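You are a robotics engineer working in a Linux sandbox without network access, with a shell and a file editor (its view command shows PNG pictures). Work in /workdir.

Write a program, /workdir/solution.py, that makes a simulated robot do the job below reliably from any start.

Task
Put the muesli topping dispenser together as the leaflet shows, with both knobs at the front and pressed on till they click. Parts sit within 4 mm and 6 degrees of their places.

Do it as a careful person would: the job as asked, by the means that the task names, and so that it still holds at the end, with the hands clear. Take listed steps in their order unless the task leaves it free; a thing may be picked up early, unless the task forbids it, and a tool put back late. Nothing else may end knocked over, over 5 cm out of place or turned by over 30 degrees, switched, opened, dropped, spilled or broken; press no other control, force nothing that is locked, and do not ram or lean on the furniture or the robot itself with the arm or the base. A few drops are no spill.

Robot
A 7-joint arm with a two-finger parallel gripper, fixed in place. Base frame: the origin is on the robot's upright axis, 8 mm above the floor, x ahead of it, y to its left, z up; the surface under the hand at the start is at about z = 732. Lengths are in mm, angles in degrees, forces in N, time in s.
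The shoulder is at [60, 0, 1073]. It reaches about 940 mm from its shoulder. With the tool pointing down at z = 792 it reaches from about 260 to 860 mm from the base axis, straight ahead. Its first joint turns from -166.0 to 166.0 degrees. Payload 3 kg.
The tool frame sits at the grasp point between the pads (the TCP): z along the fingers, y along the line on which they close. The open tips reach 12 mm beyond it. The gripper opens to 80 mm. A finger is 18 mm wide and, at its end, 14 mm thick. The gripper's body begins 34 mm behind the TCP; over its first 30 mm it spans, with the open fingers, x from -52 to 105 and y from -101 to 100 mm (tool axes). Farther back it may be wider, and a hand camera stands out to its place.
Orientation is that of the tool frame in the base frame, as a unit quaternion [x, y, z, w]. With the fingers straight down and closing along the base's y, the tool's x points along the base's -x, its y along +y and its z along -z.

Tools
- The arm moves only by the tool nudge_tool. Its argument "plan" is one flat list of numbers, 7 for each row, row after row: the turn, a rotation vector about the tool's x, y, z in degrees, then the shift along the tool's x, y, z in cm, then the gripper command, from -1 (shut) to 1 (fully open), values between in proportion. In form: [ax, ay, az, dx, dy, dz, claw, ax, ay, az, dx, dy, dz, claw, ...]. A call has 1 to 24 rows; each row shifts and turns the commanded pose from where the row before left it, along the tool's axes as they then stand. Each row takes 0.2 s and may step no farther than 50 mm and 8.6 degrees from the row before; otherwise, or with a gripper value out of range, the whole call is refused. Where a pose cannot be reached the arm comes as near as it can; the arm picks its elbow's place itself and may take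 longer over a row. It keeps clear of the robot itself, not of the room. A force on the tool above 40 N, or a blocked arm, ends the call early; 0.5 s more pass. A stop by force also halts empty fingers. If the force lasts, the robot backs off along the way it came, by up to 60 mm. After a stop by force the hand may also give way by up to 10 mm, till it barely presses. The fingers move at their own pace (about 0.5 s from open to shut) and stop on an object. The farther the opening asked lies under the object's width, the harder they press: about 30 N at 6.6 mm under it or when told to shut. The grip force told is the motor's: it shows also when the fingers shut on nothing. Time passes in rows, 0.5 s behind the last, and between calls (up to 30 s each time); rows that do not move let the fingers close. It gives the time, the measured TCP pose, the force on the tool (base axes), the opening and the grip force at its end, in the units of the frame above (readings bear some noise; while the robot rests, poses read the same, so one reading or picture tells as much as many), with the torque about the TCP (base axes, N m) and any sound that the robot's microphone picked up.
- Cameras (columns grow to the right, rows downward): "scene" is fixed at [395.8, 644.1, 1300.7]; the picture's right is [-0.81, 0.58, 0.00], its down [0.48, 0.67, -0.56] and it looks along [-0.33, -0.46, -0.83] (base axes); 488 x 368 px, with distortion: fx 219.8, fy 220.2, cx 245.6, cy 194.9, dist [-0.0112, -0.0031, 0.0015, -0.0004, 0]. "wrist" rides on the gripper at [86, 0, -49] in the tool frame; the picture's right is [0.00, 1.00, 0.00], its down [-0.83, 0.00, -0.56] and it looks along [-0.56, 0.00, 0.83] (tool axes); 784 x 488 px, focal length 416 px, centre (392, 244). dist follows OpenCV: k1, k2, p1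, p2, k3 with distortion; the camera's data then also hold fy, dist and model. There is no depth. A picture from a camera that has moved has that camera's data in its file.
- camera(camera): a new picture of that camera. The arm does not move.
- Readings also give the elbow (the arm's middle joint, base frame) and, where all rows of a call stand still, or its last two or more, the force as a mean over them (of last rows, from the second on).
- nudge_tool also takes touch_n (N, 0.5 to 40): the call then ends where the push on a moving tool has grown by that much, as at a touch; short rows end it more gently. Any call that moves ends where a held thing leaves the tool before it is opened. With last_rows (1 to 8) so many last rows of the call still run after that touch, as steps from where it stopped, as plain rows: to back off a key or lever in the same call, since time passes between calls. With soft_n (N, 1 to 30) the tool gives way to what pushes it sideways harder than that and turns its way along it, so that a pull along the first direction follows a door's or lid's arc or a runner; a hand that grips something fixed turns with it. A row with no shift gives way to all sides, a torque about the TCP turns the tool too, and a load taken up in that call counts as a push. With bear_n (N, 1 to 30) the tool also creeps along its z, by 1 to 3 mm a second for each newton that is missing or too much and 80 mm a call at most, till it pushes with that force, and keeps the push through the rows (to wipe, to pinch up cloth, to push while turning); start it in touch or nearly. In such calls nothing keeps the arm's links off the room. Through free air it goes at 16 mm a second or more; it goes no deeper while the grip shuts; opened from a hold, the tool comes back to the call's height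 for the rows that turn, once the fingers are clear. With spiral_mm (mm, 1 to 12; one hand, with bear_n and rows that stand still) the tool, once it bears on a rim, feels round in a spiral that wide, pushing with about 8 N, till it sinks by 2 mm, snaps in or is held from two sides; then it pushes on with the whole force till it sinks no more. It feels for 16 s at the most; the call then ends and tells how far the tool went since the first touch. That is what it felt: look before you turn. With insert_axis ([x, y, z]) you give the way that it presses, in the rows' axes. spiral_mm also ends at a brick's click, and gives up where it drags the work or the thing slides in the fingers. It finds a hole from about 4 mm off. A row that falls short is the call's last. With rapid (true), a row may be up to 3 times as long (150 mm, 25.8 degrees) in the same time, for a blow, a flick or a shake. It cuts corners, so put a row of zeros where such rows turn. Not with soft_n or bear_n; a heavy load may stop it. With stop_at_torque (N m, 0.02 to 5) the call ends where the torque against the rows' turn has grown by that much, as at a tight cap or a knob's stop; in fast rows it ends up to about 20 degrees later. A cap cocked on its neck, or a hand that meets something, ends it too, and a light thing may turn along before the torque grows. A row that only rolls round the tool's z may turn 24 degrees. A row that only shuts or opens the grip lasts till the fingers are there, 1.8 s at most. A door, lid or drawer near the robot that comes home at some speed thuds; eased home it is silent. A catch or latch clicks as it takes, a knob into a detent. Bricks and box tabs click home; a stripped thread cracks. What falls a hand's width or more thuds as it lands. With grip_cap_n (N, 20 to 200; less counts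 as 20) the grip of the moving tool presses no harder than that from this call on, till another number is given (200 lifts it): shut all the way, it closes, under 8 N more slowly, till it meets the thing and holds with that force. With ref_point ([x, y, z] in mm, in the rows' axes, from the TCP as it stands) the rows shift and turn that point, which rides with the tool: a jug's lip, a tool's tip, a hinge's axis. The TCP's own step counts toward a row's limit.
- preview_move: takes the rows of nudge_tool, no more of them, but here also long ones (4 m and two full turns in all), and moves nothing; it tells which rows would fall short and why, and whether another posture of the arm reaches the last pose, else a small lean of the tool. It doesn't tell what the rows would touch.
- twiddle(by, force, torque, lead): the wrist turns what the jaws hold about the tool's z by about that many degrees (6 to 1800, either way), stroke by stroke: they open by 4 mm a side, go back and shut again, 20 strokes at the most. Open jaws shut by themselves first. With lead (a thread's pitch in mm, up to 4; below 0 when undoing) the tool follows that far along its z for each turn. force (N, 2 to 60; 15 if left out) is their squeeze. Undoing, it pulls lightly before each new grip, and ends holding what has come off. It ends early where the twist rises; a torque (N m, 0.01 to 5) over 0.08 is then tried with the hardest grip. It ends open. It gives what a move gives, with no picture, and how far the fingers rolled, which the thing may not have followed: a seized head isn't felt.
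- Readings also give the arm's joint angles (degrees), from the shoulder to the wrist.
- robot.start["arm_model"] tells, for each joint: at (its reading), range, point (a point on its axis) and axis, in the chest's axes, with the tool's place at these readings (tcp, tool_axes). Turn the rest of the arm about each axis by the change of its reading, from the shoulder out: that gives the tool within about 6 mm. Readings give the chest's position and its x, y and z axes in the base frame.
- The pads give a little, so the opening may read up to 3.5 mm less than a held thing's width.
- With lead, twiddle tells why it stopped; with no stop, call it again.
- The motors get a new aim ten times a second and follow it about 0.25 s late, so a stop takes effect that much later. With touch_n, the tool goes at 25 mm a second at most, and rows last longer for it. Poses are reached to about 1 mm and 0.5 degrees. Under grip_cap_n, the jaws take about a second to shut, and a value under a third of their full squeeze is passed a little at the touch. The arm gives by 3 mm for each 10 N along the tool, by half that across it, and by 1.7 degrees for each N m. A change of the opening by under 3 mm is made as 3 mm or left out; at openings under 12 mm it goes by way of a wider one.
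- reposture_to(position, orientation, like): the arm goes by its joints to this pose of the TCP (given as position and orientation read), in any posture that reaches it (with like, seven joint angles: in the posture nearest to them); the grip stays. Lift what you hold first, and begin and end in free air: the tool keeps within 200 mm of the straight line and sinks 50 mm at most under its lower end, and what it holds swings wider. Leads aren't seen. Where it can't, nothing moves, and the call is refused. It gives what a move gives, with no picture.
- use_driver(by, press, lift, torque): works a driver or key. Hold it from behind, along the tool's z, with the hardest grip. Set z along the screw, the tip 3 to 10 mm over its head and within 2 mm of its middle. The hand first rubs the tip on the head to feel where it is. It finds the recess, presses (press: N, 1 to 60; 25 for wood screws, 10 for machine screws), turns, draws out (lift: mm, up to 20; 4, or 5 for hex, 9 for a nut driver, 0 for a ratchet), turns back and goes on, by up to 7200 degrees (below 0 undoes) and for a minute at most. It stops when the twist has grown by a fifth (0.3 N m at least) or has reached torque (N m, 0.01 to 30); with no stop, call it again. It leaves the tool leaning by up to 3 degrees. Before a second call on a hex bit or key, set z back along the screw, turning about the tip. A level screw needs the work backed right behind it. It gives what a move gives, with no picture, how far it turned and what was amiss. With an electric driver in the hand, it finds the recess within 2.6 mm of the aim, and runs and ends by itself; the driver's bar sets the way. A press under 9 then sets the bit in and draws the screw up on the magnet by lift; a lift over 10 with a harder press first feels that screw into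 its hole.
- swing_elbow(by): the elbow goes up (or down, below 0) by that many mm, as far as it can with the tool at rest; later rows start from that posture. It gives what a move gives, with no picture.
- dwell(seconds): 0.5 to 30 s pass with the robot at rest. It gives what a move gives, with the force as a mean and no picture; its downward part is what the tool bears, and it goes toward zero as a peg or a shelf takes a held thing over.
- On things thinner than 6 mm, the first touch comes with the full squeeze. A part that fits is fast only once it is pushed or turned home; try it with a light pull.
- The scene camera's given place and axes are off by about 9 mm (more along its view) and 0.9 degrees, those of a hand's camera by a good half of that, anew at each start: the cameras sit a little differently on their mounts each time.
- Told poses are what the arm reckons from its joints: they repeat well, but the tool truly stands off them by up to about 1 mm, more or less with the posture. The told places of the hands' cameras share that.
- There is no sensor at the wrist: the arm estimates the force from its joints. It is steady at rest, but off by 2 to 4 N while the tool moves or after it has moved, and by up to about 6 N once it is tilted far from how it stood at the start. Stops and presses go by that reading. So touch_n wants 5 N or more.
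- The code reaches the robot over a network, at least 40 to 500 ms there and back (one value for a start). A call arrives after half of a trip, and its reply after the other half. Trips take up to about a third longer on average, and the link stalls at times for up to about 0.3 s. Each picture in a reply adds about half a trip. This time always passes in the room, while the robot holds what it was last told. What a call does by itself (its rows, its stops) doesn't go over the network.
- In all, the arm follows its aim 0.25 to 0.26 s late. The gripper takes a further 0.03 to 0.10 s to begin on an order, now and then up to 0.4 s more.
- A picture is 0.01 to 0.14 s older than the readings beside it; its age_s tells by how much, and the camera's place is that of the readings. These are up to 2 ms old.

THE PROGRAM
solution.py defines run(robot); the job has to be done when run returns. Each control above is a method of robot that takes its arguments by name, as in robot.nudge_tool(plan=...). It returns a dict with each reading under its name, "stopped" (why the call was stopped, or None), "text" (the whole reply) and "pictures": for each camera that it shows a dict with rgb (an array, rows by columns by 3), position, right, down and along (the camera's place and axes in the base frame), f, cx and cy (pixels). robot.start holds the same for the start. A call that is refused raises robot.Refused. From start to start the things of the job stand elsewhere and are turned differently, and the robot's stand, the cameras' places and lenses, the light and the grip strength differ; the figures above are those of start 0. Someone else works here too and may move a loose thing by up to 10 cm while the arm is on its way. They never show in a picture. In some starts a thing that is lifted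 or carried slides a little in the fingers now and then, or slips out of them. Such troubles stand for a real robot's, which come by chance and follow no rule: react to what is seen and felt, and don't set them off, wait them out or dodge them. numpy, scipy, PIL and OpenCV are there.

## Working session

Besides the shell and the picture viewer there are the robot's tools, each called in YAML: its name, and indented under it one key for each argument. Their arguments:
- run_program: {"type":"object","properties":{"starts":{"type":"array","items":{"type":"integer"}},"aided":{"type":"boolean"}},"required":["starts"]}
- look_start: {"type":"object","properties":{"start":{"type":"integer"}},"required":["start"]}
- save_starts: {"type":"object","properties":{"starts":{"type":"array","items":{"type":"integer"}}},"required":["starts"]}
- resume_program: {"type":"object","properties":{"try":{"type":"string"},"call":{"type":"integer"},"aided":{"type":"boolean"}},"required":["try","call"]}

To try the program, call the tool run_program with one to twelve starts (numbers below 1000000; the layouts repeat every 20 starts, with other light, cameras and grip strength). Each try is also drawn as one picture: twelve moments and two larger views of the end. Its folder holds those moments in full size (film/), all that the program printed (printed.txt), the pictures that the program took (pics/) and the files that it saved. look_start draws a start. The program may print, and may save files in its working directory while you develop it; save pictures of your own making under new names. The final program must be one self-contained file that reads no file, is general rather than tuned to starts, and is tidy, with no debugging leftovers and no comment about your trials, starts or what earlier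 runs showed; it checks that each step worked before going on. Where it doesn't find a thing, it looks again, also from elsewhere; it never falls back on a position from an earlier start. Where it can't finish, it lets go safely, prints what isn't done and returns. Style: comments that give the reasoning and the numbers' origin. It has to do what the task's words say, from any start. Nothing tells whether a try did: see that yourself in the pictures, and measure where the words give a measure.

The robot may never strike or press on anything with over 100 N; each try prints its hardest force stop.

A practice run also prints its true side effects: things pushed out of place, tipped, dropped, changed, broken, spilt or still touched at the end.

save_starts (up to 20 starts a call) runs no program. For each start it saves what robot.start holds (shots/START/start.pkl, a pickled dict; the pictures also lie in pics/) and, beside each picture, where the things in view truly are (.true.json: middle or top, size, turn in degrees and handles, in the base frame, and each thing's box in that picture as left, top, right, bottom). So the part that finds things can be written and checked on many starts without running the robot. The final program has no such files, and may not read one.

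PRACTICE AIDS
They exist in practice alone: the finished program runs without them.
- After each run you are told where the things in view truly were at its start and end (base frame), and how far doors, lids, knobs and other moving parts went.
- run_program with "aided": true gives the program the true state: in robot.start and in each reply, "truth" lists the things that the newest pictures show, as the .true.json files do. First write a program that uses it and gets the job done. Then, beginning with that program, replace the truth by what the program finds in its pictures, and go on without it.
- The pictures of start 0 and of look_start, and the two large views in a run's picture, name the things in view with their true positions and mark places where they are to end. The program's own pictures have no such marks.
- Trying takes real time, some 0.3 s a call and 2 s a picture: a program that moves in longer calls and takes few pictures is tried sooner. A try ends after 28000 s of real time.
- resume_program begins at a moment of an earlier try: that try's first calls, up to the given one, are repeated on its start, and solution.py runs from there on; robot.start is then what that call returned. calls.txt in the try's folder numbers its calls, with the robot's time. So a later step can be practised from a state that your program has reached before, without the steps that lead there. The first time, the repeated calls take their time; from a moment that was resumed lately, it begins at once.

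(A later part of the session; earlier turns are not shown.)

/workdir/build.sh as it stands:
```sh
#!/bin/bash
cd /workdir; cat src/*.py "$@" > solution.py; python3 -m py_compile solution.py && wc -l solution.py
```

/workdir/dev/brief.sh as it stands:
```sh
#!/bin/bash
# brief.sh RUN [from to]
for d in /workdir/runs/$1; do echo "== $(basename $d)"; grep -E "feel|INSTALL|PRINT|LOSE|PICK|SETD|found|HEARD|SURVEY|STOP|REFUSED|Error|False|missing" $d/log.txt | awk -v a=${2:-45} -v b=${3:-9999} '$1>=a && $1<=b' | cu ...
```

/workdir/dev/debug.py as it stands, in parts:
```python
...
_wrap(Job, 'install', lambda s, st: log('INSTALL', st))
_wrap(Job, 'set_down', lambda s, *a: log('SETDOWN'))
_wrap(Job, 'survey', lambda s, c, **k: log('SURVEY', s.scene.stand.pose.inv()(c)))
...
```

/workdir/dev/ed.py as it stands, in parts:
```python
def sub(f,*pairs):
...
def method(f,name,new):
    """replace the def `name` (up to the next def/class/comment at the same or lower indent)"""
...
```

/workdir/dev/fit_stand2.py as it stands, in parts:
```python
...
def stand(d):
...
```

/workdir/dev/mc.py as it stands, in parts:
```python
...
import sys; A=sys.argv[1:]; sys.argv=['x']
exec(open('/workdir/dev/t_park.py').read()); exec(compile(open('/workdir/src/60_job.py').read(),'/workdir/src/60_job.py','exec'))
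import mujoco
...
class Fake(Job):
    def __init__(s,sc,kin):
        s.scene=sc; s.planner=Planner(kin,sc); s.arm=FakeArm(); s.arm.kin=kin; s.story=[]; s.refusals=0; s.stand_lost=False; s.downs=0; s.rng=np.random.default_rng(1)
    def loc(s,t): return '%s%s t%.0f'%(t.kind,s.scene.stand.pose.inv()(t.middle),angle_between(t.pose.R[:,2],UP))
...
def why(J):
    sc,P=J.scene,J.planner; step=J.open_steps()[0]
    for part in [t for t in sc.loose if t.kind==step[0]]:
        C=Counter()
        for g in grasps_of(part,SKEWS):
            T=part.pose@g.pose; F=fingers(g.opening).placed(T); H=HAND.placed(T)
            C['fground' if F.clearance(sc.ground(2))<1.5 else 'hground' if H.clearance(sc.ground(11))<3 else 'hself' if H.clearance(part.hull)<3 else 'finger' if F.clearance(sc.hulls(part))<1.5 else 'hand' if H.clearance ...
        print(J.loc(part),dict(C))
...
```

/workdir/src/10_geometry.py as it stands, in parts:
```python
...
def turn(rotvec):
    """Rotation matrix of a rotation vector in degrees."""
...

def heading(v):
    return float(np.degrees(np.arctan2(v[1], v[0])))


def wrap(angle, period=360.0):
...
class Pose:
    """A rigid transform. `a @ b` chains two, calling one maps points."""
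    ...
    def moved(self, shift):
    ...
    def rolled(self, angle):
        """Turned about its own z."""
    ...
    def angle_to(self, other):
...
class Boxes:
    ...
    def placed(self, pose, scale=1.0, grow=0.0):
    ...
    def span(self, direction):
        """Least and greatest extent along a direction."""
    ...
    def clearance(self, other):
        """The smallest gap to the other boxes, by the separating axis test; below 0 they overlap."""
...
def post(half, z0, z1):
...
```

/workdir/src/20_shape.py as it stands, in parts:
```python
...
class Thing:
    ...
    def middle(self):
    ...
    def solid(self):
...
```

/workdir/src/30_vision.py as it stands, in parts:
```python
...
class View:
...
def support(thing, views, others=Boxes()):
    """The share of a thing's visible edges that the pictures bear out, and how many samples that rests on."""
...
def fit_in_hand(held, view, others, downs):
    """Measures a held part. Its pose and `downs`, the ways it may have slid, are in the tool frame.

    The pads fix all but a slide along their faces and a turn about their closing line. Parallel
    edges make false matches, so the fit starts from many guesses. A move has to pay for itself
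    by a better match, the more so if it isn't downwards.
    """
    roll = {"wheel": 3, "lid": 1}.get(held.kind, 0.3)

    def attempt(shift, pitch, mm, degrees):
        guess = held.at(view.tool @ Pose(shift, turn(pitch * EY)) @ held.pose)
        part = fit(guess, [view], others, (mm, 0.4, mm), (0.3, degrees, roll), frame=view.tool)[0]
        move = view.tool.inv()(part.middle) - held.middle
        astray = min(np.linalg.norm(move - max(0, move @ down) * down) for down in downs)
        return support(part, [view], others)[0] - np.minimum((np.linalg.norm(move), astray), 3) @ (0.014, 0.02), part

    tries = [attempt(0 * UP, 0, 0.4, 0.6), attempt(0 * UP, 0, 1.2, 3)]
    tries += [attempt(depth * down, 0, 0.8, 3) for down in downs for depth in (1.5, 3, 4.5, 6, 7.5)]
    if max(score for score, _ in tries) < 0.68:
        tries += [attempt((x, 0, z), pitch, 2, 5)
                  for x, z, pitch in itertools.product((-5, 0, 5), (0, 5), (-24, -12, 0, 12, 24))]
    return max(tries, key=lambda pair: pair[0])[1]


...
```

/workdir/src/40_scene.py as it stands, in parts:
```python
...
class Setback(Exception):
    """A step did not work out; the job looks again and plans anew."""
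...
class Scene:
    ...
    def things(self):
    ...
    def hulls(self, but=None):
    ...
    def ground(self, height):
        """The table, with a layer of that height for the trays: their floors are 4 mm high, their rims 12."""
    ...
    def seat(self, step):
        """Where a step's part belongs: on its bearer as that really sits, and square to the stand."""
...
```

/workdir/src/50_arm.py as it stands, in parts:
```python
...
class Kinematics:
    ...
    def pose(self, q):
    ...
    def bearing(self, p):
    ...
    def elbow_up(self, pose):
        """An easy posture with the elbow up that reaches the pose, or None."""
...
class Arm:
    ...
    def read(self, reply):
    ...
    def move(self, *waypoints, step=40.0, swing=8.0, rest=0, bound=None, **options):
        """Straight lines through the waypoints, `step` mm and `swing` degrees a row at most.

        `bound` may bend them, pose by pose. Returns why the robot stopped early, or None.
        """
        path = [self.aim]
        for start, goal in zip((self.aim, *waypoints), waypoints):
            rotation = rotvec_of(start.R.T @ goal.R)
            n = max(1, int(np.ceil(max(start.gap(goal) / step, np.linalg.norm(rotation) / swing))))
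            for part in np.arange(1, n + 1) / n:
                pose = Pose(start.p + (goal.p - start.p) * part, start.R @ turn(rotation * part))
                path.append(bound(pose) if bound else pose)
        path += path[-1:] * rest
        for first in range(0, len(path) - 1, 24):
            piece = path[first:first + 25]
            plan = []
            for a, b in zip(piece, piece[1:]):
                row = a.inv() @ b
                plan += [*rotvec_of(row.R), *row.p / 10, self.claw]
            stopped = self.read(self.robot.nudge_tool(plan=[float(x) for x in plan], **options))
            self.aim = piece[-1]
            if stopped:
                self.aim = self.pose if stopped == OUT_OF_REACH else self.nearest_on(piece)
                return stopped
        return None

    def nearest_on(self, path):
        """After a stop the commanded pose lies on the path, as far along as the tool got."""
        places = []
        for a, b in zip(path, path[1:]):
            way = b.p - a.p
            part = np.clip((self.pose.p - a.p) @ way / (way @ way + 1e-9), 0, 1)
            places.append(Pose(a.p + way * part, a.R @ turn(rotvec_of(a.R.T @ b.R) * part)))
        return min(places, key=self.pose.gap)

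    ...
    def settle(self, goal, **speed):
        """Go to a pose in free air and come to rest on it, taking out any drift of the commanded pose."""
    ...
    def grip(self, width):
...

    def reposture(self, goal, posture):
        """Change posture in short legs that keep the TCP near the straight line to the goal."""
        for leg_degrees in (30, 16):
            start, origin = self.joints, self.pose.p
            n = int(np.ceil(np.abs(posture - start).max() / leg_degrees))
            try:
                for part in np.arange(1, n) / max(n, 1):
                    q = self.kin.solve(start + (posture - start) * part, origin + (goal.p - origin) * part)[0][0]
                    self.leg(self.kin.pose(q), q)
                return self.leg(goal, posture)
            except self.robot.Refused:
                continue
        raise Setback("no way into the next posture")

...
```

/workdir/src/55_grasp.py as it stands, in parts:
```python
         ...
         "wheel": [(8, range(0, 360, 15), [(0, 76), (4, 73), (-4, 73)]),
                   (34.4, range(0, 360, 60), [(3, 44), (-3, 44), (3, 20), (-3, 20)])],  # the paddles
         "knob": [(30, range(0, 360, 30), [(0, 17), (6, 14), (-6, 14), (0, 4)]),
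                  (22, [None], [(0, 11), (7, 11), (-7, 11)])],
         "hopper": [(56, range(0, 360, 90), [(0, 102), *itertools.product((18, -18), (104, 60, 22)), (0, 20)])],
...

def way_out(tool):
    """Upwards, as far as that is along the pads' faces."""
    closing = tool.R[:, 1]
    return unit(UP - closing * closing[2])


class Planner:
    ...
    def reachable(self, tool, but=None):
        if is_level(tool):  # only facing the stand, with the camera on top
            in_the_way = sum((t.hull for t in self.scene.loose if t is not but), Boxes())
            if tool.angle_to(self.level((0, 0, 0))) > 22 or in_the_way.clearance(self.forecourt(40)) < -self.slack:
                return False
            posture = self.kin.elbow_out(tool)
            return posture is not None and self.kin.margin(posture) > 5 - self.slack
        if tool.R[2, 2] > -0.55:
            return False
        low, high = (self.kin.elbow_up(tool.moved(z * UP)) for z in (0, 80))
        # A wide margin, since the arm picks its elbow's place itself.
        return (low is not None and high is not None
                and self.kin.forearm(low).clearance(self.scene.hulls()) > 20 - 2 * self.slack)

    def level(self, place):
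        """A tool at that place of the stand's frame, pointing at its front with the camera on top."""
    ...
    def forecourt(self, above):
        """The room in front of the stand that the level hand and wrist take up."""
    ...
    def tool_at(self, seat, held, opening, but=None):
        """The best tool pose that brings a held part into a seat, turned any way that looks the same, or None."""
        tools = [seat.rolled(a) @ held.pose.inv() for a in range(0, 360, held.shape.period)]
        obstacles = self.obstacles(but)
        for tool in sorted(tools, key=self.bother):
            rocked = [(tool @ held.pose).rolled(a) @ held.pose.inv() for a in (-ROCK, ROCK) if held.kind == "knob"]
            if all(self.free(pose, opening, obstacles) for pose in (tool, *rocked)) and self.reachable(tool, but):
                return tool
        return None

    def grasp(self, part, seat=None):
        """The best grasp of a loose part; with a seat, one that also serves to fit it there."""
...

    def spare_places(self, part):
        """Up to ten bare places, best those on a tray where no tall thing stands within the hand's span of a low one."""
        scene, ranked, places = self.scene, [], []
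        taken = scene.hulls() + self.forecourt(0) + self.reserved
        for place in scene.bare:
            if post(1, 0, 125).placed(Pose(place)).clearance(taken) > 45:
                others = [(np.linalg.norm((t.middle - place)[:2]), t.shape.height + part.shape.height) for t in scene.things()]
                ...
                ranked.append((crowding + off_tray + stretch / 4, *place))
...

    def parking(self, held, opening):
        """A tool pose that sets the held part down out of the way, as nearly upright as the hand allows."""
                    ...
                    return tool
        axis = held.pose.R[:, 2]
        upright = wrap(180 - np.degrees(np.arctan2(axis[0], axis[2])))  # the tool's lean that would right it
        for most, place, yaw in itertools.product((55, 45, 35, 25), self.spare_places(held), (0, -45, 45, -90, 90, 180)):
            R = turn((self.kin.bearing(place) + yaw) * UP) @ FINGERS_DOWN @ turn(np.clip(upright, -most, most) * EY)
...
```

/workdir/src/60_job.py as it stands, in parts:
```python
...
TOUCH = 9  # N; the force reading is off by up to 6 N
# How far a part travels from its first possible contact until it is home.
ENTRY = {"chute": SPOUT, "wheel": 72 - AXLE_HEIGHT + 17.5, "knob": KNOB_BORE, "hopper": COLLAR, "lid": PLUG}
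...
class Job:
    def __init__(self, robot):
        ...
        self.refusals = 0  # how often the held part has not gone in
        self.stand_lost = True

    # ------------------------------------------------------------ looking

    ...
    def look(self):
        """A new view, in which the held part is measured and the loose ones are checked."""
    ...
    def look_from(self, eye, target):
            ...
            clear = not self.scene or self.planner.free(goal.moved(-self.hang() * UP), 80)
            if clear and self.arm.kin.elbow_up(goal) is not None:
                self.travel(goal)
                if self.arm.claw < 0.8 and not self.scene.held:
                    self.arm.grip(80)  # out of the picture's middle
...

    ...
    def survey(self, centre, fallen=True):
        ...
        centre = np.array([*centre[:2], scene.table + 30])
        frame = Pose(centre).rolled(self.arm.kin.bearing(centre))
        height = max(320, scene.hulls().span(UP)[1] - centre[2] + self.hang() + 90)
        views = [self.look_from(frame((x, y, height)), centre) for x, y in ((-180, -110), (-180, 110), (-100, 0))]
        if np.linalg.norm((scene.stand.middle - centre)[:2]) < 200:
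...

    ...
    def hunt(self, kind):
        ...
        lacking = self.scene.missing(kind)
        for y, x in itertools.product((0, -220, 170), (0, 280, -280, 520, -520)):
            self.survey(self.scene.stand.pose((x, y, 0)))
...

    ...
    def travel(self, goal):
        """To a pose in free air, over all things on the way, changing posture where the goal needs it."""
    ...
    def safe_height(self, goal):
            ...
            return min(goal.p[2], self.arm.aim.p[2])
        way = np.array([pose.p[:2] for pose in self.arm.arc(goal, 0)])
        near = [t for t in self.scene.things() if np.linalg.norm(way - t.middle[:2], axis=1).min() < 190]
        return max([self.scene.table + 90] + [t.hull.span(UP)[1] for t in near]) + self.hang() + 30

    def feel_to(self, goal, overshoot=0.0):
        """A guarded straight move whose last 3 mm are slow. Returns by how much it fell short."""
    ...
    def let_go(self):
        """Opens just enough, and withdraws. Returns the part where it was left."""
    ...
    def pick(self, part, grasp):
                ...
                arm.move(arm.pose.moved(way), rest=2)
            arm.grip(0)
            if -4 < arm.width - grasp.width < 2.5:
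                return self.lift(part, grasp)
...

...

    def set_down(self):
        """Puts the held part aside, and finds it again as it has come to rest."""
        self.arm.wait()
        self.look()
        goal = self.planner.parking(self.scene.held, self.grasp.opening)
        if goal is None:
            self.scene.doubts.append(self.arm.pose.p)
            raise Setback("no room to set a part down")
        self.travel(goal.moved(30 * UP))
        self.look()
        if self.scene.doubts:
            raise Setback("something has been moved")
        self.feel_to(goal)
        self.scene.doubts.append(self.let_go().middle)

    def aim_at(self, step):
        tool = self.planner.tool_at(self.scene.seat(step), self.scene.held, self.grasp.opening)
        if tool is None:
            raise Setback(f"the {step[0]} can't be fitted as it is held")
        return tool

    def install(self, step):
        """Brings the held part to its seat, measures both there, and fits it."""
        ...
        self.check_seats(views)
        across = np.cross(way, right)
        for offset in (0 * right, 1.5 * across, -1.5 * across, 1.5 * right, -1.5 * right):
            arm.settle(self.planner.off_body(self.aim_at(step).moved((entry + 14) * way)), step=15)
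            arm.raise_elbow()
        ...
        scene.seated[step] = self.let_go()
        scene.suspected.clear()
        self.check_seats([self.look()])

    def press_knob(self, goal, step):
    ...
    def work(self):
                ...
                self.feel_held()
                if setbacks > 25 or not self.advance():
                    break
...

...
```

```bash
cd /workdir && python3 - <<'E'
import sys; sys.path.insert(0,'/workdir/dev')
from ed import *
sub('30','''    tries = [attempt(0 * UP, 0, 0.4, 0.6), attempt(0 * UP, 0, 1.2, 3)]
''','''    if support(held.at(view.tool @ held.pose), [view], others)[1] < 20:  # too little of it is in the picture
        return held.at(view.tool @ held.pose)
    tries = [attempt(0 * UP, 0, 0.4, 0.6), attempt(0 * UP, 0, 1.2, 3)]
''')
sub('50','''                self.aim = self.pose if stopped == OUT_OF_REACH else self.nearest_on(piece)''','''                self.aim = self.nearest_on(piece) if "row's line" in stopped else self.pose''',
'"""After a stop the commanded','"""After a stop by touch the commanded',
'''    def reposture(self, goal, posture):''','''    def close_on(self, width):
        """Shuts the fingers, at 3 mm a row where they meet the part, so that they don't strike it.

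        Steps end at 12 mm, under which each would go by way of a wider opening.
        """
        self.claw = -1.0
        openings = [*np.arange(width + 6, max(width - 6, 12), -3.01), 0]
        plan = [float(x) for opening in openings for x in (0, 0, 0, 0, 0, 0, opening / 40 - 1)]
        if self.read(self.robot.nudge_tool(plan=plan)):
            self.aim = self.pose
            self.move(self.aim)

    def reposture(self, goal, posture):''')
sub('55','''            if tool.angle_to(self.level((0, 0, 0))) > 22 or in_the_way.clearance(self.forecourt(40)) < -self.slack:
                return False
''','''            askew = tool.angle_to(self.level((0, 0, 0))) > 22 or abs(tool.R[2, 1]) > 0.16
            wrist_low = tool.R[2, 2] > 0.06
            if askew or wrist_low or in_the_way.clearance(self.forecourt(40)) < -self.slack:
                return False
''','''        tools = [seat.rolled(a) @ held.pose.inv() for a in range(0, 360, held.shape.period)]
''','''        if held.kind == "wheel":  # a sag of 6 degrees still passes between the walls, and the slots right it
            held = held.at(Pose(R=turn(np.clip(righting(held), -6, 6) * (abs(righting(held)) < 30) * EY)) @ held.pose)
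        period = 15 if held.kind in ("wheel", "knob") else held.shape.period  # these two turn freely
        tools = [seat.rolled(a) @ held.pose.inv() for a in range(0, 360, period)]
''','''        axis = held.pose.R[:, 2]
        upright = wrap(180 - np.degrees(np.arctan2(axis[0], axis[2])))  # the tool's lean that would right it
''','''        upright = righting(held)
''','''def way_out(tool):''','''def righting(held):
    """The turn about the closing line that would stand a held part upright under a downward tool."""
    return wrap(180 - np.degrees(np.arctan2(held.pose.R[0, 2], held.pose.R[2, 2])))


def way_out(tool):''')
sub('60','''            arm.grip(0)
''','''            arm.close_on(grasp.width)
''','''            if clear and self.arm.kin.elbow_up(goal) is not None:
                self.travel(goal)
''','''            posture = self.arm.kin.elbow_up(goal)
            if clear and posture is not None:
                self.travel(goal)
                if np.abs(self.arm.joints - posture).max() > 50:  # the arm has let its elbow wander
                    self.arm.reposture(goal, posture)
''','''        frame = Pose(centre).rolled(self.arm.kin.bearing(centre))
''','''        frame = Pose(centre).rolled(self.arm.kin.bearing(centre))
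        frame @= Pose(max(0, 400 + frame.inv()(self.arm.kin.shoulder)[0]) * EX)  # not too near the robot
''','''frame((x, y, height)), centre) for''','''frame((x, y, height)), frame.p) for''',
'''itertools.product((0, -220, 170), (0, 280, -280, 520, -520))''','''itertools.product((-70, 170), (0, 280, -280, 520, -520))''')
method('60','set_down','''
    def set_down(self):
        """Puts the held part aside, to be found again as it has come to rest."""
        scene = self.scene
        self.look()
        goal = self.planner.parking(scene.held, self.grasp.opening)
        if goal is None:
            scene.doubts.append(self.arm.pose.p)
            raise Setback("no room to set a part down")
        foot = goal(scene.held.pose.p)
        self.travel(goal.moved(30 * UP))
        # A wheel's stub has 1 mm of play in the rest, and may need several tries to find its hole.
        for offset in NUDGES:
            self.look()
            if scene.doubts:
                raise Setback("something has been moved")
            goal = goal.moved((*(foot - goal(scene.held.pose.p))[:2] + offset, 0))
            self.arm.settle(goal.moved(16 * UP), step=8)
            if self.feel_to(goal) < 7:
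                break
        scene.doubts.append(self.let_go().middle)
''')
sub('60','''        across = np.cross(way, right)
        for offset in (0 * right, 1.5 * across, -1.5 * across, 1.5 * right, -1.5 * right):
''','''        for offset in NUDGES @ np.array([np.cross(way, right), right]):
''','''# How far a part travels from''','''NUDGES = 1.5 * np.array([(0, 0), (1, 0), (-1, 0), (0, 1), (0, -1)])  # mm aside, try by try, if a part lands on a rim
# How far a part travels from''')
E
grep -n "righting" src/*.py | head; ./build.sh dev/debug.py; export OMP_NUM_THREADS=1; (python3 dev/mc.py 0 100 > /tmp/o1 2>&1 &  python3 dev/mc.py 100 200 > /tmp/o2 2>&1; wait); cat /tmp/o1 /tmp/o2 | cut -c1-330
```

```text
src/55_grasp.py:46:def righting(held):
src/55_grasp.py:133:            held = held.at(Pose(R=turn(np.clip(righting(held), -6, 6) * (abs(righting(held)) < 30) * EY)) @ held.pose)
src/55_grasp.py:193:        upright = righting(held)
1862 solution.py
7 5 carry lid[108.   8.  19.] t129 => there is no way 0  1s
13 33 carry lid[  7. -13.  98.] t106 => there is no way 0  2s
28 2 carry hopper[ 17. 153.  28.] t90 => there is no way 0  1s
61 10 level knob[ 47. -42.  26.] t90 => endless 11 park knob[-337. -123.  15.] t0; park hopper[ 255. -132.  58.] t0; park knob[-337. -123.  15.] t0 49s
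68 2 level knob[ 15. -53.  26.] t90 => endless 11 park knob[ 252. -132.  15.] t0; park knob[ 252. -132.  15.] t0; park knob[ 252. -132.  15.] t0 48s
84 1 carry hopper[  -580.   -918. -14407.] t90 => floor 0  0s
96 3 carry lid[ 89. 107.  14.] t0 => there is no way 0  3s
[(('chute', 'ok'), 22), (('hopper', 'floor'), 1), (('hopper', 'ok'), 22), (('hopper', 'there is no way'), 1), (('knob', 'endless'), 2), (('knob', 'ok'), 18), (('lid', 'ok'), 23), (('lid', 'there is no way'), 3), (('wheel', 'ok'), 8)] [(0, 67), (1, 27), (2, 4), (11, 2)]
109 34 level knob[ 88. -61.  27.] t90 => there is no way 0  1s
112 8 carry chute[-132.  -38.   37.] t81 => there is no way 1 park chute[  123. -1058. -25695.] t32 2s
118 2 level wheel[214.   3.  19.] t90 => there is no way 0  4s
119 34 level knob[-12. -64.  27.] t90 => endless 11 park lid[-292. -131.  19.] t0; park knob[ 263. -153.  15.] t0; park knob[ 263. -153.  15.] t0 59s
140 4 carry hopper[   -82.   -913. -19182.] t78 => floor 0  1s
143 33 carry lid[105.   3.  19.] t127 => there is no way 0  2s
150 4 level knob[ 51. -98.  11.] t180 => there is no way 0  2s
154 1 carry wheel[261.  33.  20.] t90 => there is no way 0  10s
158 2 level knob[ 42. -23.  22.] t0 => there is no way 0  1s
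172 8 level wheel[131.  25.  16.] t90 => there is no way 0  2s
176 3 lift wheel[277. -56.  19.] t90 => there is no way 0  7s
[(('chute', 'ok'), 13), (('chute', 'there is no way'), 1), (('hopper', 'floor'), 1), (('hopper', 'ok'), 18), (('knob', 'endless'), 1), (('knob', 'ok'), 23), (('knob', 'there is no way'), 3), (('lid', 'ok'), 16), (('lid', 'there is no way'), 1), (('wheel', 'ok'), 19), (('wheel', 'there is no way'), 4)] [(0, 80), (1, 16), (2, 2), 
```

```bash
cd /workdir && python3 - <<'E'
import sys; sys.path.insert(0,'/workdir/dev')
from ed import *
sub('55','''                   (34.4, range(0, 360, 60), [(3, 44), (-3, 44), (3, 20), (-3, 20)])],  # the paddles
''','''                   (34.4, range(30, 360, 60), [(3, 44), (-3, 44), (3, 20), (-3, 20)]),  # opposite paddles
                   (19.6, range(30, 360, 60), [(18, 44), (-18, 44), (18, 20), (-18, 20)])],  # neighbouring ones
''')
E
export OMP_NUM_THREADS=1; for i in 118 154 176 172; do python3 dev/mc.py $i $((i+1)) | cut -c1-250; done & python3 dev/mc.py why 7 143 150 96 109 158 28 13 112; wait
```

```text
[(('wheel', 'ok'), 1)] [(1, 1)]
[(('wheel', 'ok'), 1)] [(1, 1)]
[(('wheel', 'ok'), 1)] [(1, 1)]
172 8 level wheel[131.  25.  16.] t90 => there is no way 0  2s
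[(('wheel', 'there is no way'), 1)] [(0, 1)]
7 lid[108.   8.  19.] t129 {'fground': 2142, 'hground': 44, 'finger': 101, 'hand': 33}
143 lid[105.   3.  19.] t127 {'fground': 1836, 'hground': 33, 'hand': 36, 'finger': 95}
150 knob[ 51. -98.  11.] t180 {'fground': 2580, 'hand': 21, 'finger': 38, 'ik': 1}
96 lid[ 89. 107.  14.] t0 {'hground': 720, 'fground': 1456, 'hand': 1066, 'forearm': 12, 'leaflet': 217, 'finger': 49}
109 knob[ 88. -61.  27.] t90 {'fground': 858, 'hground': 161, 'hand': 131, 'ik': 6, 'finger': 169}
158 knob[ 42. -23.  22.] t0 {'hground': 432, 'fground': 1332, 'finger': 849, 'hand': 27}
28 hopper[ 17. 153.  28.] t90 {'hground': 100, 'fground': 434, 'hself': 115, 'leaflet': 92, 'hand': 139}
13 lid[  7. -13.  98.] t106 {'finger': 520, 'hself': 1072, 'hand': 8}
112 chute[   123.  -1058. -25695.] t32 {'way': 500, 'hself': 700}
```

View /tmp/a.png

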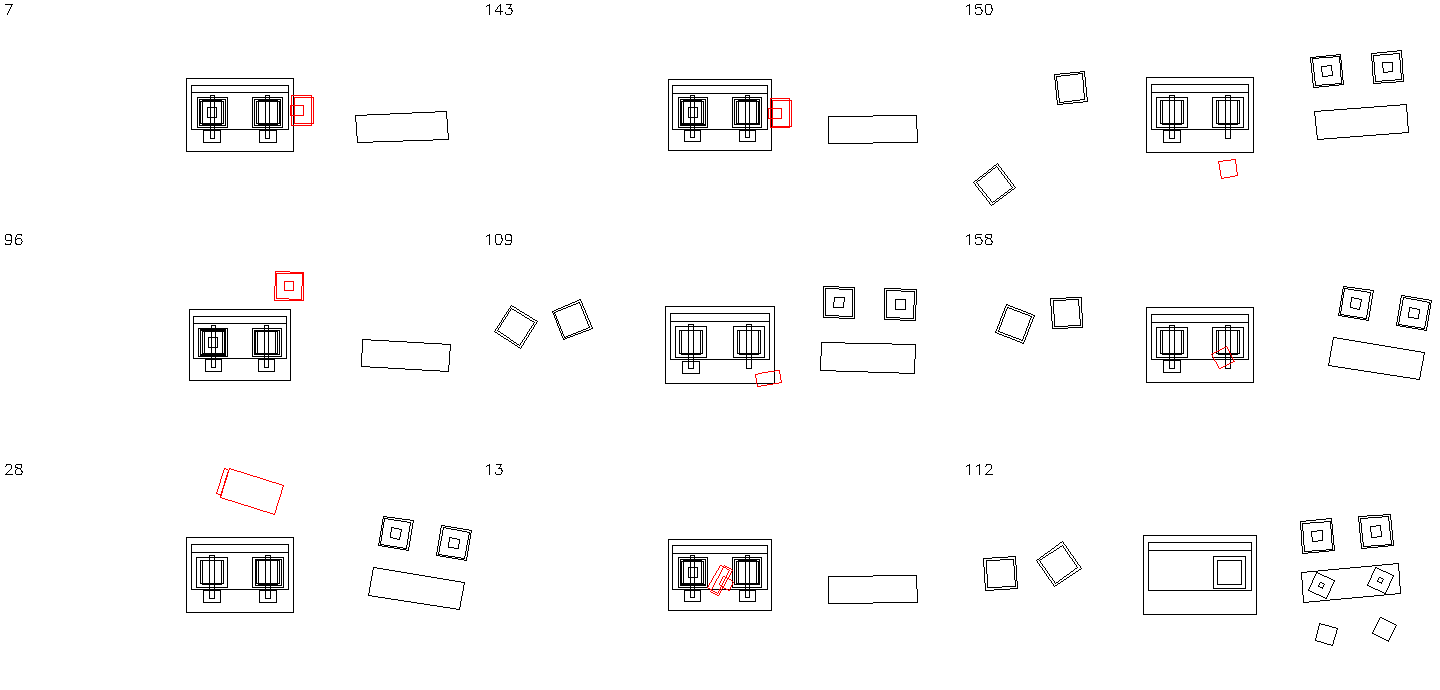

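```bash
cd /workdir && python3 - <<'E'
import sys; sys.path.insert(0,'/workdir/dev')
from ed import *
sub('55','''"knob": [(30, range(0, 360, 30), [(0, 17), (6, 14), (-6, 14), (0, 4)]),
''','''"knob": [(30, range(0, 360, 15), [(0, 17), (6, 14), (-6, 14), (0, 4), (0, -2)]),
''')
method('55','spare_places','''
    def spare_places(self, held):
        """Up to ten bare places, best those on a tray where no tall thing stands near a low one.

        A part that may topple is also kept from the table's front edge, which is 210 mm before the stand.
        """
        scene, ranked, places = self.scene, [], []
        taken = scene.hulls() + self.forecourt(0) + self.reserved
        topples = held.kind == "wheel" or abs(righting(held)) > 35
        for place in scene.bare:
            if post(1, 0, 125).placed(Pose(place)).clearance(taken) > 45:
                crowding = sum(max(0, 60 + (t.shape.height + held.shape.height) / 2 - apart(t.middle, place))
                               for t in scene.things())
                off_tray = max(0, apart(scene.trays, place).min() - 130)
                stretch = max(0, apart(place, self.kin.shoulder) - 600)
                brink = max(0, -70 - scene.stand.pose.inv()(place)[1])
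                ranked.append((crowding + off_tray + stretch / 4 + 2 * topples * brink, *place))
        for _, *place in sorted(ranked):
            if all(apart(other, place) > 30 for other in places):
                places.append(np.array(place))
        return places[:10]
''')
sub('10','''def heading(v):''','''def apart(a, b):
    """The distance between points as seen from above."""
    return np.linalg.norm(np.asarray(a)[..., :2] - np.asarray(b)[..., :2], axis=-1)


def heading(v):''')
import re,glob
for f in glob.glob('src/[456]*.py'):
    s=open(f).read(); s2=re.sub(r'np\.linalg\.norm\(\(([\w.]+) - ([\w.]+)\)\[:2\]\)',r'apart(\1, \2)',s); open(f,'w').write(s2)
sub('60','''np.linalg.norm(way - t.middle[:2], axis=1).min()''','apart(way, t.middle).min()','np.array([pose.p[:2] for pose in self.arm.arc(goal, 0)])','[pose.p for pose in self.arm.arc(goal, 0)]',
'''        self.stand_lost = True

''','''        self.detours = 0  # parts set aside since the last one was fitted
        self.stand_lost = True

''','''        scene.doubts.append(self.let_go().middle)
''','''        self.detours += 1
        scene.doubts.append(self.let_go().middle)
''','''        scene.suspected.clear()
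''','''        scene.suspected.clear()
        self.detours = 0
''','if setbacks > 25 or not','if setbacks > 25 or self.detours > 9 or not')
sub('/workdir/dev/mc.py','s.downs=0; s.rng','s.downs=0; s.detours=0; s.rng','F.clearance(sc.ground(2))<1.5','F.clearance(sc.ground(min(2,part.solid.span(UP)[0]-sc.table)))<1.5')
E
./build.sh dev/debug.py; export OMP_NUM_THREADS=1;  for i in 112 150 54 174; do python3 dev/mc.py $i $((i+1)) | cut -c1-250; done; python3 dev/t_park.py 018_start4 021_start10 021_start8 021_start33 027_start1 | grep bare
```

```text
1876 solution.py
[(('chute', 'ok'), 1)] [(1, 1)]
[(('knob', 'ok'), 1)] [(1, 1)]
[(('wheel', 'ok'), 1)] [(0, 1)]
[(('wheel', 'ok'), 1)] [(1, 1)]
11 bare 383 c0.7 park(hopper -339 -13 -> -374 -127) c0.0 w0.0 w0.0 k0.0 k0.0 h0.0 h0.0 l1.3 l0.0 1s gate 30.0
11 bare 248 c1.3 c1.7 w0.0 w0.0 k0.0 k0.0 h0.0 h0.0 l1.3 l0.7 2s gate 42.0
11 bare 544 c1.0 c0.7 w0.0 w0.0 k0.0 k0.0 h0.0 h0.0 l1.3 l0.0 1s gate 15.0
11 bare 540 c1.3 c1.3 w0.0 w0.0 k0.7 k0.0 h0.0 h0.0 l1.3 l0.0 1s gate 20.0
11 bare 405 c1.0 c1.3 w0.0 w0.0 k0.0 k0.0 h0.0 h0.0 l1.3 l0.0 1s gate 25.0
```

run_program:
  starts: [11,15,9,12,13,14,16]
  aided: true

```text
start 11: the program ran to its end; ended at 622 s after 408 calls; force stops 0; side effects: none; picture: runs/037_start11/film.png
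truly, at the start (base frame, mm): cream chute middle [15.0, 736.0, 788.0], turned -76.0 degrees; green paddle wheel middle [546.0, 448.0, 798.0], turned -37.0 degrees; clear hopper middle [49.0, 833.0, 808.0], turned -30.0 degrees; hopper lid middle [602.0, 523.0, 768.0], turned -37.0 degrees; cream chute middle [85.0, 674.0, 788.0], turned -30.0 degrees; green paddle wheel middle [627.0, 387.0, 798.0], turned -37.0 degrees; clear hopper middle [132.0, 726.0, 808.0], turned -16.0 degrees; hopper lid middle [683.0, 463.0, 768.0], turned -37.0 degrees; black knob middle [490.0, 372.0, 764.0], turned 143.0 degrees; black knob middle [571.0, 312.0, 764.0], turned 143.0 degrees
truly, at the end (base frame, mm): cream chute middle [286.0, 640.0, 839.0], turned -35.0 degrees; green paddle wheel middle [281.0, 631.0, 846.0], turned 145.0 degrees; clear hopper middle [286.0, 640.0, 920.0], turned -35.0 degrees; hopper lid middle [286.0, 641.0, 983.0], turned -34.0 degrees; cream chute middle [369.0, 582.0, 839.0], turned -35.0 degrees; green paddle wheel middle [364.0, 574.0, 846.0], turned 145.0 degrees; clear hopper middle [369.0, 582.0, 920.0], turned -34.0 degrees; hopper lid middle [369.0, 582.0, 983.0], turned -35.0 degrees; black knob middle [261.0, 602.0, 846.0], turned -35.0 degrees; black knob middle [344.0, 544.0, 846.0], turned -35.0 degrees; dispenser stand middle [325.0, 606.0, 787.0], turned -34.0 degrees; chute tray middle [67.0, 754.0, 755.0], turned -30.0 degrees
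408 The dispenser is assembled and both knobs have clicked.

start 15: the program ran to its end; ended at 540 s after 365 calls; force stops 0; side effects: md left is still touched; picture: runs/037_start15/film.png
truly, at the start (base frame, mm): cream chute middle [391.0, 541.0, 786.0], turned 30.0 degrees; green paddle wheel middle [758.0, 118.0, 797.0], turned -57.0 degrees; clear hopper middle [486.0, 593.0, 808.0], turned -55.0 degrees; hopper lid middle [840.0, 170.0, 764.0], turned -57.0 degrees; cream chute middle [476.0, 457.0, 786.0], turned 44.0 degrees; green paddle wheel middle [816.0, 28.0, 797.0], turned -57.0 degrees; clear hopper middle [542.0, 538.0, 808.0], turned 100.0 degrees; hopper lid middle [897.0, 80.0, 764.0], turned -57.0 degrees; black knob middle [676.0, 65.0, 760.0], turned 123.0 degrees; black knob middle [733.0, -25.0, 760.0], turned 123.0 degrees; chute tray middle [469.0, 509.0, 751.0], turned -55.0 degrees
truly, at the end (base frame, mm): cream chute middle [675.0, 262.0, 840.0], turned -57.0 degrees; green paddle wheel middle [609.0, 347.0, 848.0], turned 123.0 degrees; clear hopper middle [486.0, 593.0, 808.0], turned -55.0 degrees; hopper lid middle [840.0, 170.0, 764.0], turned -57.0 degrees; cream chute middle [617.0, 353.0, 840.0], turned -57.0 degrees; green paddle wheel middle [668.0, 257.0, 848.0], turned 123.0 degrees; clear hopper middle [542.0, 539.0, 808.0], turned 100.0 degrees; hopper lid middle [897.0, 80.0, 764.0], turned -57.0 degrees; black knob middle [459.0, 306.0, 760.0], turned -88.0 degrees; black knob middle [576.0, 327.0, 848.0], turned -57.0 degrees; dispenser stand middle [642.0, 305.0, 785.0], turned -58.0 degrees; chute tray middle [469.0, 510.0, 751.0], turned -55.0 degrees; wheel rest middle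 [787.0, 73.0, 757.0], turned -57.0 degrees; wheel tray middle [787.0, 73.0, 751.0], turned -57.0 degrees
183 something has been moved.
265 stopped in row 12: the held thing left the tool; the command
266 the knob has slipped out.
296 the fingers have missed the knob.
319 the fingers have missed the knob.
342 the fingers have missed the knob.
365 the fingers have missed the knob.
CUT

start 9: the program ran to its end; ended at 631 s after 413 calls; force stops 0; side effects: none; picture: runs/037_start9/film.png
truly, at the start (base frame, mm): cream chute middle [142.0, 546.0, 783.0], turned -40.0 degrees; green paddle wheel middle [642.0, 244.0, 793.0], turned -44.0 degrees; clear hopper middle [188.0, 624.0, 804.0], turned -104.0 degrees; hopper lid middle [711.0, 319.0, 762.0], turned -44.0 degrees; cream chute middle [221.0, 497.0, 783.0], turned -25.0 degrees; green paddle wheel middle [716.0, 172.0, 793.0], turned -44.0 degrees; clear hopper middle [287.0, 564.0, 804.0], turned 104.0 degrees; hopper lid middle [789.0, 244.0, 762.0], turned -44.0 degrees; black knob middle [569.0, 172.0, 758.0], turned 136.0 degrees; black knob middle [647.0, 96.0, 758.0], turned 136.0 degrees; chute tray middle [230.0, 558.0, 749.0], turned -40.0 degrees
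truly, at the end (base frame, mm): cream chute middle [421.0, 453.0, 834.0], turned -38.0 degrees; green paddle wheel middle [416.0, 446.0, 842.0], turned 142.0 degrees; clear hopper middle [504.0, 389.0, 918.0], turned -128.0 degrees; hopper lid middle [422.0, 453.0, 981.0], turned 52.0 degrees; cream chute middle [503.0, 389.0, 834.0], turned -38.0 degrees; green paddle wheel middle [498.0, 382.0, 842.0], turned 142.0 degrees; clear hopper middle [421.0, 453.0, 918.0], turned 52.0 degrees; hopper lid middle [503.0, 390.0, 981.0], turned -38.0 degrees; black knob middle [393.0, 417.0, 842.0], turned -38.0 degrees; black knob middle [475.0, 353.0, 842.0], turned -38.0 degrees; dispenser stand middle [459.0, 417.0, 782.0], turned -38.0 degrees; chute tray middle [230.0, 558.0, 749.0], turned -40.0 degrees
75 something has been moved.
413 The dispenser is assembled and both knobs have clicked.

start 12: the program ran to its end; ended at 614 s after 399 calls; force stops 0; side effects: none; picture: runs/037_start12/film.png
truly, at the start (base frame, mm): cream chute middle [216.0, 529.0, 775.0], turned 23.0 degrees; green paddle wheel middle [627.0, 138.0, 786.0], turned -51.0 degrees; clear hopper middle [272.0, 593.0, 797.0], turned -118.0 degrees; hopper lid middle [698.0, 191.0, 753.0], turned -51.0 degrees; cream chute middle [293.0, 479.0, 775.0], turned -25.0 degrees; green paddle wheel middle [698.0, 52.0, 786.0], turned -51.0 degrees; clear hopper middle [347.0, 534.0, 797.0], turned -47.0 degrees; hopper lid middle [763.0, 112.0, 753.0], turned -51.0 degrees; black knob middle [562.0, 78.0, 748.0], turned 129.0 degrees; black knob middle [626.0, 0.0, 748.0], turned 129.0 degrees; dispenser stand middle [475.0, 336.0, 774.0], turned -50.0 degrees
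truly, at the end (base frame, mm): cream chute middle [516.0, 298.0, 831.0], turned -50.0 degrees; green paddle wheel middle [435.0, 376.0, 839.0], turned 130.0 degrees; clear hopper middle [444.0, 383.0, 920.0], turned -140.0 degrees; hopper lid middle [515.0, 297.0, 989.0], turned -50.0 degrees; cream chute middle [443.0, 383.0, 831.0], turned -50.0 degrees; green paddle wheel middle [511.0, 293.0, 839.0], turned 130.0 degrees; clear hopper middle [516.0, 297.0, 920.0], turned -50.0 degrees; hopper lid middle [444.0, 383.0, 989.0], turned -50.0 degrees; black knob middle [405.0, 351.0, 839.0], turned -50.0 degrees; black knob middle [481.0, 268.0, 839.0], turned -50.0 degrees; dispenser stand middle [475.0, 337.0, 774.0], turned -50.0 degrees; chute tray middle [268.0, 536.0, 739.0], turned -47.0 degrees
399 The dispenser is assembled and both knobs have clicked.

start 13: the program ran to its end; ended at 628 s after 402 calls; force stops 0; side effects: none; picture: runs/037_start13/film.png
truly, at the start (base frame, mm): cream chute middle [481.0, 351.0, 771.0], turned 14.0 degrees; green paddle wheel middle [473.0, -217.0, 781.0], turned -94.0 degrees; clear hopper middle [555.0, 308.0, 791.0], turned -16.0 degrees; hopper lid middle [570.0, -224.0, 751.0], turned -94.0 degrees; cream chute middle [481.0, 244.0, 771.0], turned 32.0 degrees; green paddle wheel middle [466.0, -315.0, 781.0], turned -94.0 degrees; clear hopper middle [571.0, 235.0, 791.0], turned -102.0 degrees; hopper lid middle [563.0, -322.0, 751.0], turned -94.0 degrees; black knob middle [376.0, -210.0, 748.0], turned 86.0 degrees; black knob middle [369.0, -307.0, 748.0], turned 86.0 degrees
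truly, at the end (base frame, mm): cream chute middle [532.0, 57.0, 821.0], turned 85.0 degrees; green paddle wheel middle [523.0, 58.0, 828.0], turned 85.0 degrees; clear hopper middle [532.0, 57.0, 900.0], turned -95.0 degrees; hopper lid middle [533.0, 57.0, 961.0], turned -97.0 degrees; cream chute middle [523.0, -41.0, 821.0], turned -95.0 degrees; green paddle wheel middle [517.0, -39.0, 828.0], turned 85.0 degrees; clear hopper middle [522.0, -41.0, 900.0], turned 175.0 degrees; hopper lid middle [523.0, -41.0, 961.0], turned -95.0 degrees; black knob middle [488.0, 61.0, 828.0], turned -95.0 degrees; black knob middle [481.0, -36.0, 828.0], turned -95.0 degrees; dispenser stand middle [522.0, 8.0, 770.0], turned -95.0 degrees; chute tray middle [522.0, 300.0, 739.0], turned -102.0 degrees
402 The dispenser is assembled and both knobs have clicked.

start 14: the program ran to its end; ended at 584 s after 393 calls; force stops 0; side effects: none; picture: runs/037_start14/film.png
truly, at the start (base frame, mm): cream chute middle [66.0, 691.0, 784.0], turned 83.0 degrees; green paddle wheel middle [542.0, 340.0, 794.0], turned -42.0 degrees; clear hopper middle [132.0, 767.0, 805.0], turned -73.0 degrees; hopper lid middle [606.0, 415.0, 763.0], turned -42.0 degrees; cream chute middle [139.0, 638.0, 784.0], turned -27.0 degrees; green paddle wheel middle [508.0, 296.0, 788.0], turned 42.0 degrees; clear hopper middle [218.0, 709.0, 805.0], turned 71.0 degrees; hopper lid middle [688.0, 341.0, 763.0], turned -42.0 degrees; black knob middle [474.0, 269.0, 759.0], turned 138.0 degrees; black knob middle [556.0, 194.0, 759.0], turned 138.0 degrees
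truly, at the end (base frame, mm): cream chute middle [356.0, 538.0, 836.0], turned 139.0 degrees; green paddle wheel middle [429.0, 462.0, 844.0], turned 139.0 degrees; clear hopper middle [355.0, 537.0, 921.0], turned -131.0 degrees; hopper lid middle [354.0, 537.0, 985.0], turned 49.0 degrees; cream chute middle [435.0, 469.0, 836.0], turned -41.0 degrees; green paddle wheel middle [350.0, 531.0, 844.0], turned -40.0 degrees; clear hopper middle [434.0, 469.0, 921.0], turned 49.0 degrees; hopper lid middle [434.0, 469.0, 985.0], turned -41.0 degrees; black knob middle [325.0, 503.0, 844.0], turned -40.0 degrees; black knob middle [405.0, 434.0, 844.0], turned -41.0 degrees; dispenser stand middle [392.0, 499.0, 783.0], turned -41.0 degrees
393 The dispenser is assembled and both knobs have clicked.

start 16: the program ran to its end; ended at 567 s after 385 calls; force stops 0; side effects: none; picture: runs/037_start16/film.png
truly, at the start (base frame, mm): cream chute middle [162.0, 655.0, 786.0], turned -123.0 degrees; green paddle wheel middle [688.0, 364.0, 796.0], turned -33.0 degrees; clear hopper middle [238.0, 764.0, 806.0], turned -33.0 degrees; hopper lid middle [734.0, 441.0, 767.0], turned -33.0 degrees; cream chute middle [284.0, 593.0, 786.0], turned -33.0 degrees; green paddle wheel middle [758.0, 253.0, 790.0], turned 148.0 degrees; clear hopper middle [296.0, 721.0, 806.0], turned -103.0 degrees; hopper lid middle [821.0, 384.0, 767.0], turned -33.0 degrees; black knob middle [635.0, 290.0, 763.0], turned 147.0 degrees; black knob middle [722.0, 234.0, 763.0], turned 147.0 degrees
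truly, at the end (base frame, mm): cream chute middle [462.0, 553.0, 834.0], turned 145.0 degrees; green paddle wheel middle [536.0, 490.0, 841.0], turned 144.0 degrees; clear hopper middle [463.0, 553.0, 912.0], turned -35.0 degrees; hopper lid middle [463.0, 554.0, 971.0], turned -125.0 degrees; cream chute middle [541.0, 497.0, 834.0], turned -36.0 degrees; green paddle wheel middle [457.0, 547.0, 841.0], turned -34.0 degrees; clear hopper middle [542.0, 497.0, 912.0], turned -36.0 degrees; hopper lid middle [543.0, 497.0, 971.0], turned -36.0 degrees; black knob middle [438.0, 518.0, 841.0], turned -34.0 degrees; black knob middle [516.0, 462.0, 841.0], turned -36.0 degrees; dispenser stand middle [499.0, 521.0, 785.0], turned -35.0 degrees; chute tray middle [255.0, 685.0, 755.0], turned -33.0 degrees
385 The dispenser is assembled and both knobs have clicked.
```

```bash
cd /workdir && sed -i 's/|False|missing"/|missing"/; s/ | awk -v a/ | grep -v "REACH n: row 1 \\[\\|missing {}" | awk -v a/' dev/brief.sh && dev/brief.sh '037*' 50 | cut -c1-420
```

```text
== 037_start11
 [-0.56] I59 [-0.23] | 73 chute 1.0 [-0.69] I84 [-0.13] | 98 wheel 0.0 [-0.23] I111 [-0.11] | 134 wheel 0.0 [0.31] I153 [0.13] | 176 knob 0.0 [0.41] I195 [2.05] snap | 232 knob 0.0 [-0.43] I251 [1.05] snap | 284 hopper 0.0 [0.59] I303 [0.48] | 317 hopper 1.3 [-0.24] I328 [-0.09] | 343 lid 0.0 [0.37] I356 [0.73] | 371 lid 0.0 [-0.43] I382 [0.00]
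408 PRINT The dispenser is assembled and both knobs have clicked.
== 037_start12
 [-0.89] I53 [0.23] | 69 chute 1.0 [0.10] I80 [0.09] | 94 wheel 0.0 [0.05] I107 [-0.45] | 129 wheel 0.0 [0.61] I147 [-0.32] | 168 knob 0.0 [0.06] I186 [1.73] snap | 217 knob 0.0 [0.09] I235 [0.60] snap | 273 hopper 0.0 [-0.52] I293 [0.60] | 307 hopper 0.0 [0.00] I318 [0.36] | 335 lid 0.0 [-0.17] I348 [0.09] | 363 lid 1.4 [-1.00] I374 [0.11]
399 PRINT The dispenser is assembled and both knobs have clicked.
== 037_start13
 [0.51] I57 [0.14] | 73 chute 1.3 [0.25] I84 [0.64] | 98 wheel 0.0 [-1.37] I109 touch [34.19] [-0.43] | 140 wheel 0.0 [0.46] I158 [-0.05] | 180 knob 0.7 [-0.04] I200 [1.24] snap | 233 knob 0.0 [0.18] I251 [1.00] snap | 284 hopper 0.0 [0.47] I302 [0.58] | 316 hopper 0.0 [0.55] I327 [0.30] | 343 lid 1.3 [1.19] I354 touch [2.10] | 368 lid 0.0 [1.25] I379 [0.09]
402 PRINT The dispenser is assembled and both knobs have clicked.
== 037_start14
 [0.31] I55 [-0.22] | 71 chute 1.3 [0.26] I84 [0.43] | 100 wheel 0.0 [0.61] I113 [0.06] | 135 wheel 0.0 [-0.19] I153 [-0.94] | 174 knob 0.0 [-0.11] I192 [0.61] snap | 222 knob 0.0 [0.33] I242 [1.08] snap | 272 hopper 0.0 [-0.36] I290 [0.60] | 304 hopper 0.0 [-0.32] I315 [0.80] | 330 lid 1.3 [0.16] I341 [-0.03] | 355 lid 0.0 [0.12] I368 [0.51]
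393 PRINT The dispenser is assembled and both knobs have clicked.
== 037_start15
 [-1.87] I53 [-0.10] | 70 chute 1.3 [0.65] I83 [-0.31] | 97 wheel 0.0 [0.01] I108 [-0.32] | 129 wheel 0.0 [0.43] I147 [-1.49] | 168 knob 0.0
183 LOSE knob@[ 219.3 -101.2   14. ] t0 y10 err [-78.3  42.5  -1. ]
183 LOSE knob@[ 219.3 -101.2   14. ] t0 y10 err [-78.3  42.5  -1. ]
183 PRINT Looking again: something has been moved.
184 SURVEY [ 219.3 -101.2   14. ]
197   found loose knob@[297.7 -57.2  14.2] t1 y20 0.84/328 err [ 1.1  0.3 -0.8] | 197 knob 0.0 [-0.41] I208 [1.10] snap | 239 knob 0.0 [0.46] I257
265 STOP nudge_tool stopped in row 12: the held thing left the tool; the commanded pose is now the measured on thud
265 PRINT Looking again: stopped in row 12: the held thing left the tool; the commanded pose is now the measur
266 PRINT Looking again: the knob has slipped out.
267 SURVEY [   0.7 -104.3  103. ]
287   found loose knob@[ -99.5 -153.3   14.7] t89 y92 0.69/301 err [-0.4 -0.6 -0.5] | 287 knob 6.0 touch [8.22]
296 LOSE knob@[ -99.8 -153.2   15.3] t89 y92 err [-0.4 -0.3  0.1]
296 PRINT Looking again: the fingers have missed the knob.
297 SURVEY [ -99.8 -153.2   15.3]
310   found loose knob@[ -99.6 -153.2   14.1] t89 y92 0.72/303 err [ 0.3  0.4 -1.4] | 310 knob 6.0 touch [8.32]
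319 LOSE knob@[ -99.5 -154.    15.5] t89 y92 err [-0.4 -0.2  0. ]
319 PRINT Looking again: the fingers have missed the knob.
320 SURVEY [ -99.5 -154.    15.5]
333   found loose knob@[ -99.6 -153.3   14.8] t89 y92 0.72/302 err [ 0.1  0.  -0.4] | 333 knob 6.0 touch [8.33]
342 LOSE knob@[ -99.5 -153.8   15.3] t89 y92 err [-0.4 -0.3  0.1]
342 PRINT Looking again: the fingers have missed the knob.
343 SURVEY [ -99.5 -153.8   15.3]
356   found loose knob@[ -99.6 -153.4   14.7] t89 y91 0.73/302 err [ 0.2  0.2 -0.7] | 356 knob 6.0 touch [8.34]
365 LOSE knob@[ -99.3 -153.9   15.1] t89 y91 err [-0.1 -0.4 -0.3]
365 PRINT Looking again: the fingers have missed the knob.
== 037_start16
 [-0.33] I53 [-0.20] | 69 chute 0.0 [1.41] I80 [-0.45] | 94 wheel 0.0 [-0.06] I107 [0.55] | 128 wheel 0.0 [0.39] I146 [-0.23] | 167 knob 0.0 [0.39] I185 [0.99] snap | 215 knob 0.0 [-0.27] I233 [1.14] snap | 266 hopper 0.0 [-0.06] I284 [0.07] | 298 hopper 0.0 [0.14] I309 [-0.36] | 324 lid 1.3 [1.13] I335 [-0.28] | 349 lid 1.3 [1.18] I362 [-0.11]
385 PRINT The dispenser is assembled and both knobs have clicked.
== 037_start9
 [-0.11] I53 [-0.30] | 67 chute 0.7
 75 LOSE chute@[-329.3  -89.2   39.6] t0 y140 err [63.7 21.   0. ]
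 75 LOSE chute@[-329.3  -89.2   39.6] t0 y140 err [63.7 21.   0. ]
 75 PRINT Looking again: something has been moved.
 76 SURVEY [-329.3  -89.2   39.6]
 91   found loose chute@[-367.2 -144.9   39.7] t0 y139 0.83/522 err [-0.3 -0.2  0.1] | 91 chute 0.0 [0.35] I102 [-0.18] | 118 wheel 0.0 [-0.25] I131 [-0.34] | 152 wheel 0.0 [0.14] I170 [-0.66] | 191 knob 0.0 [0.26] I209 [0.73] snap | 239 knob 0.0 [0.11] I257 [0.29] snap | 293 hopper 0.0 [-0.26] I311 [0.01] | 325 hopper 0.0 [-0.21] I336 [0.29] | 350 lid 0.7 [0.73] I361 [0.10] | 376 lid 0.0 [1.12] I387 [0.12]
413 PRINT The dispenser is assembled and both knobs have clicked.
```

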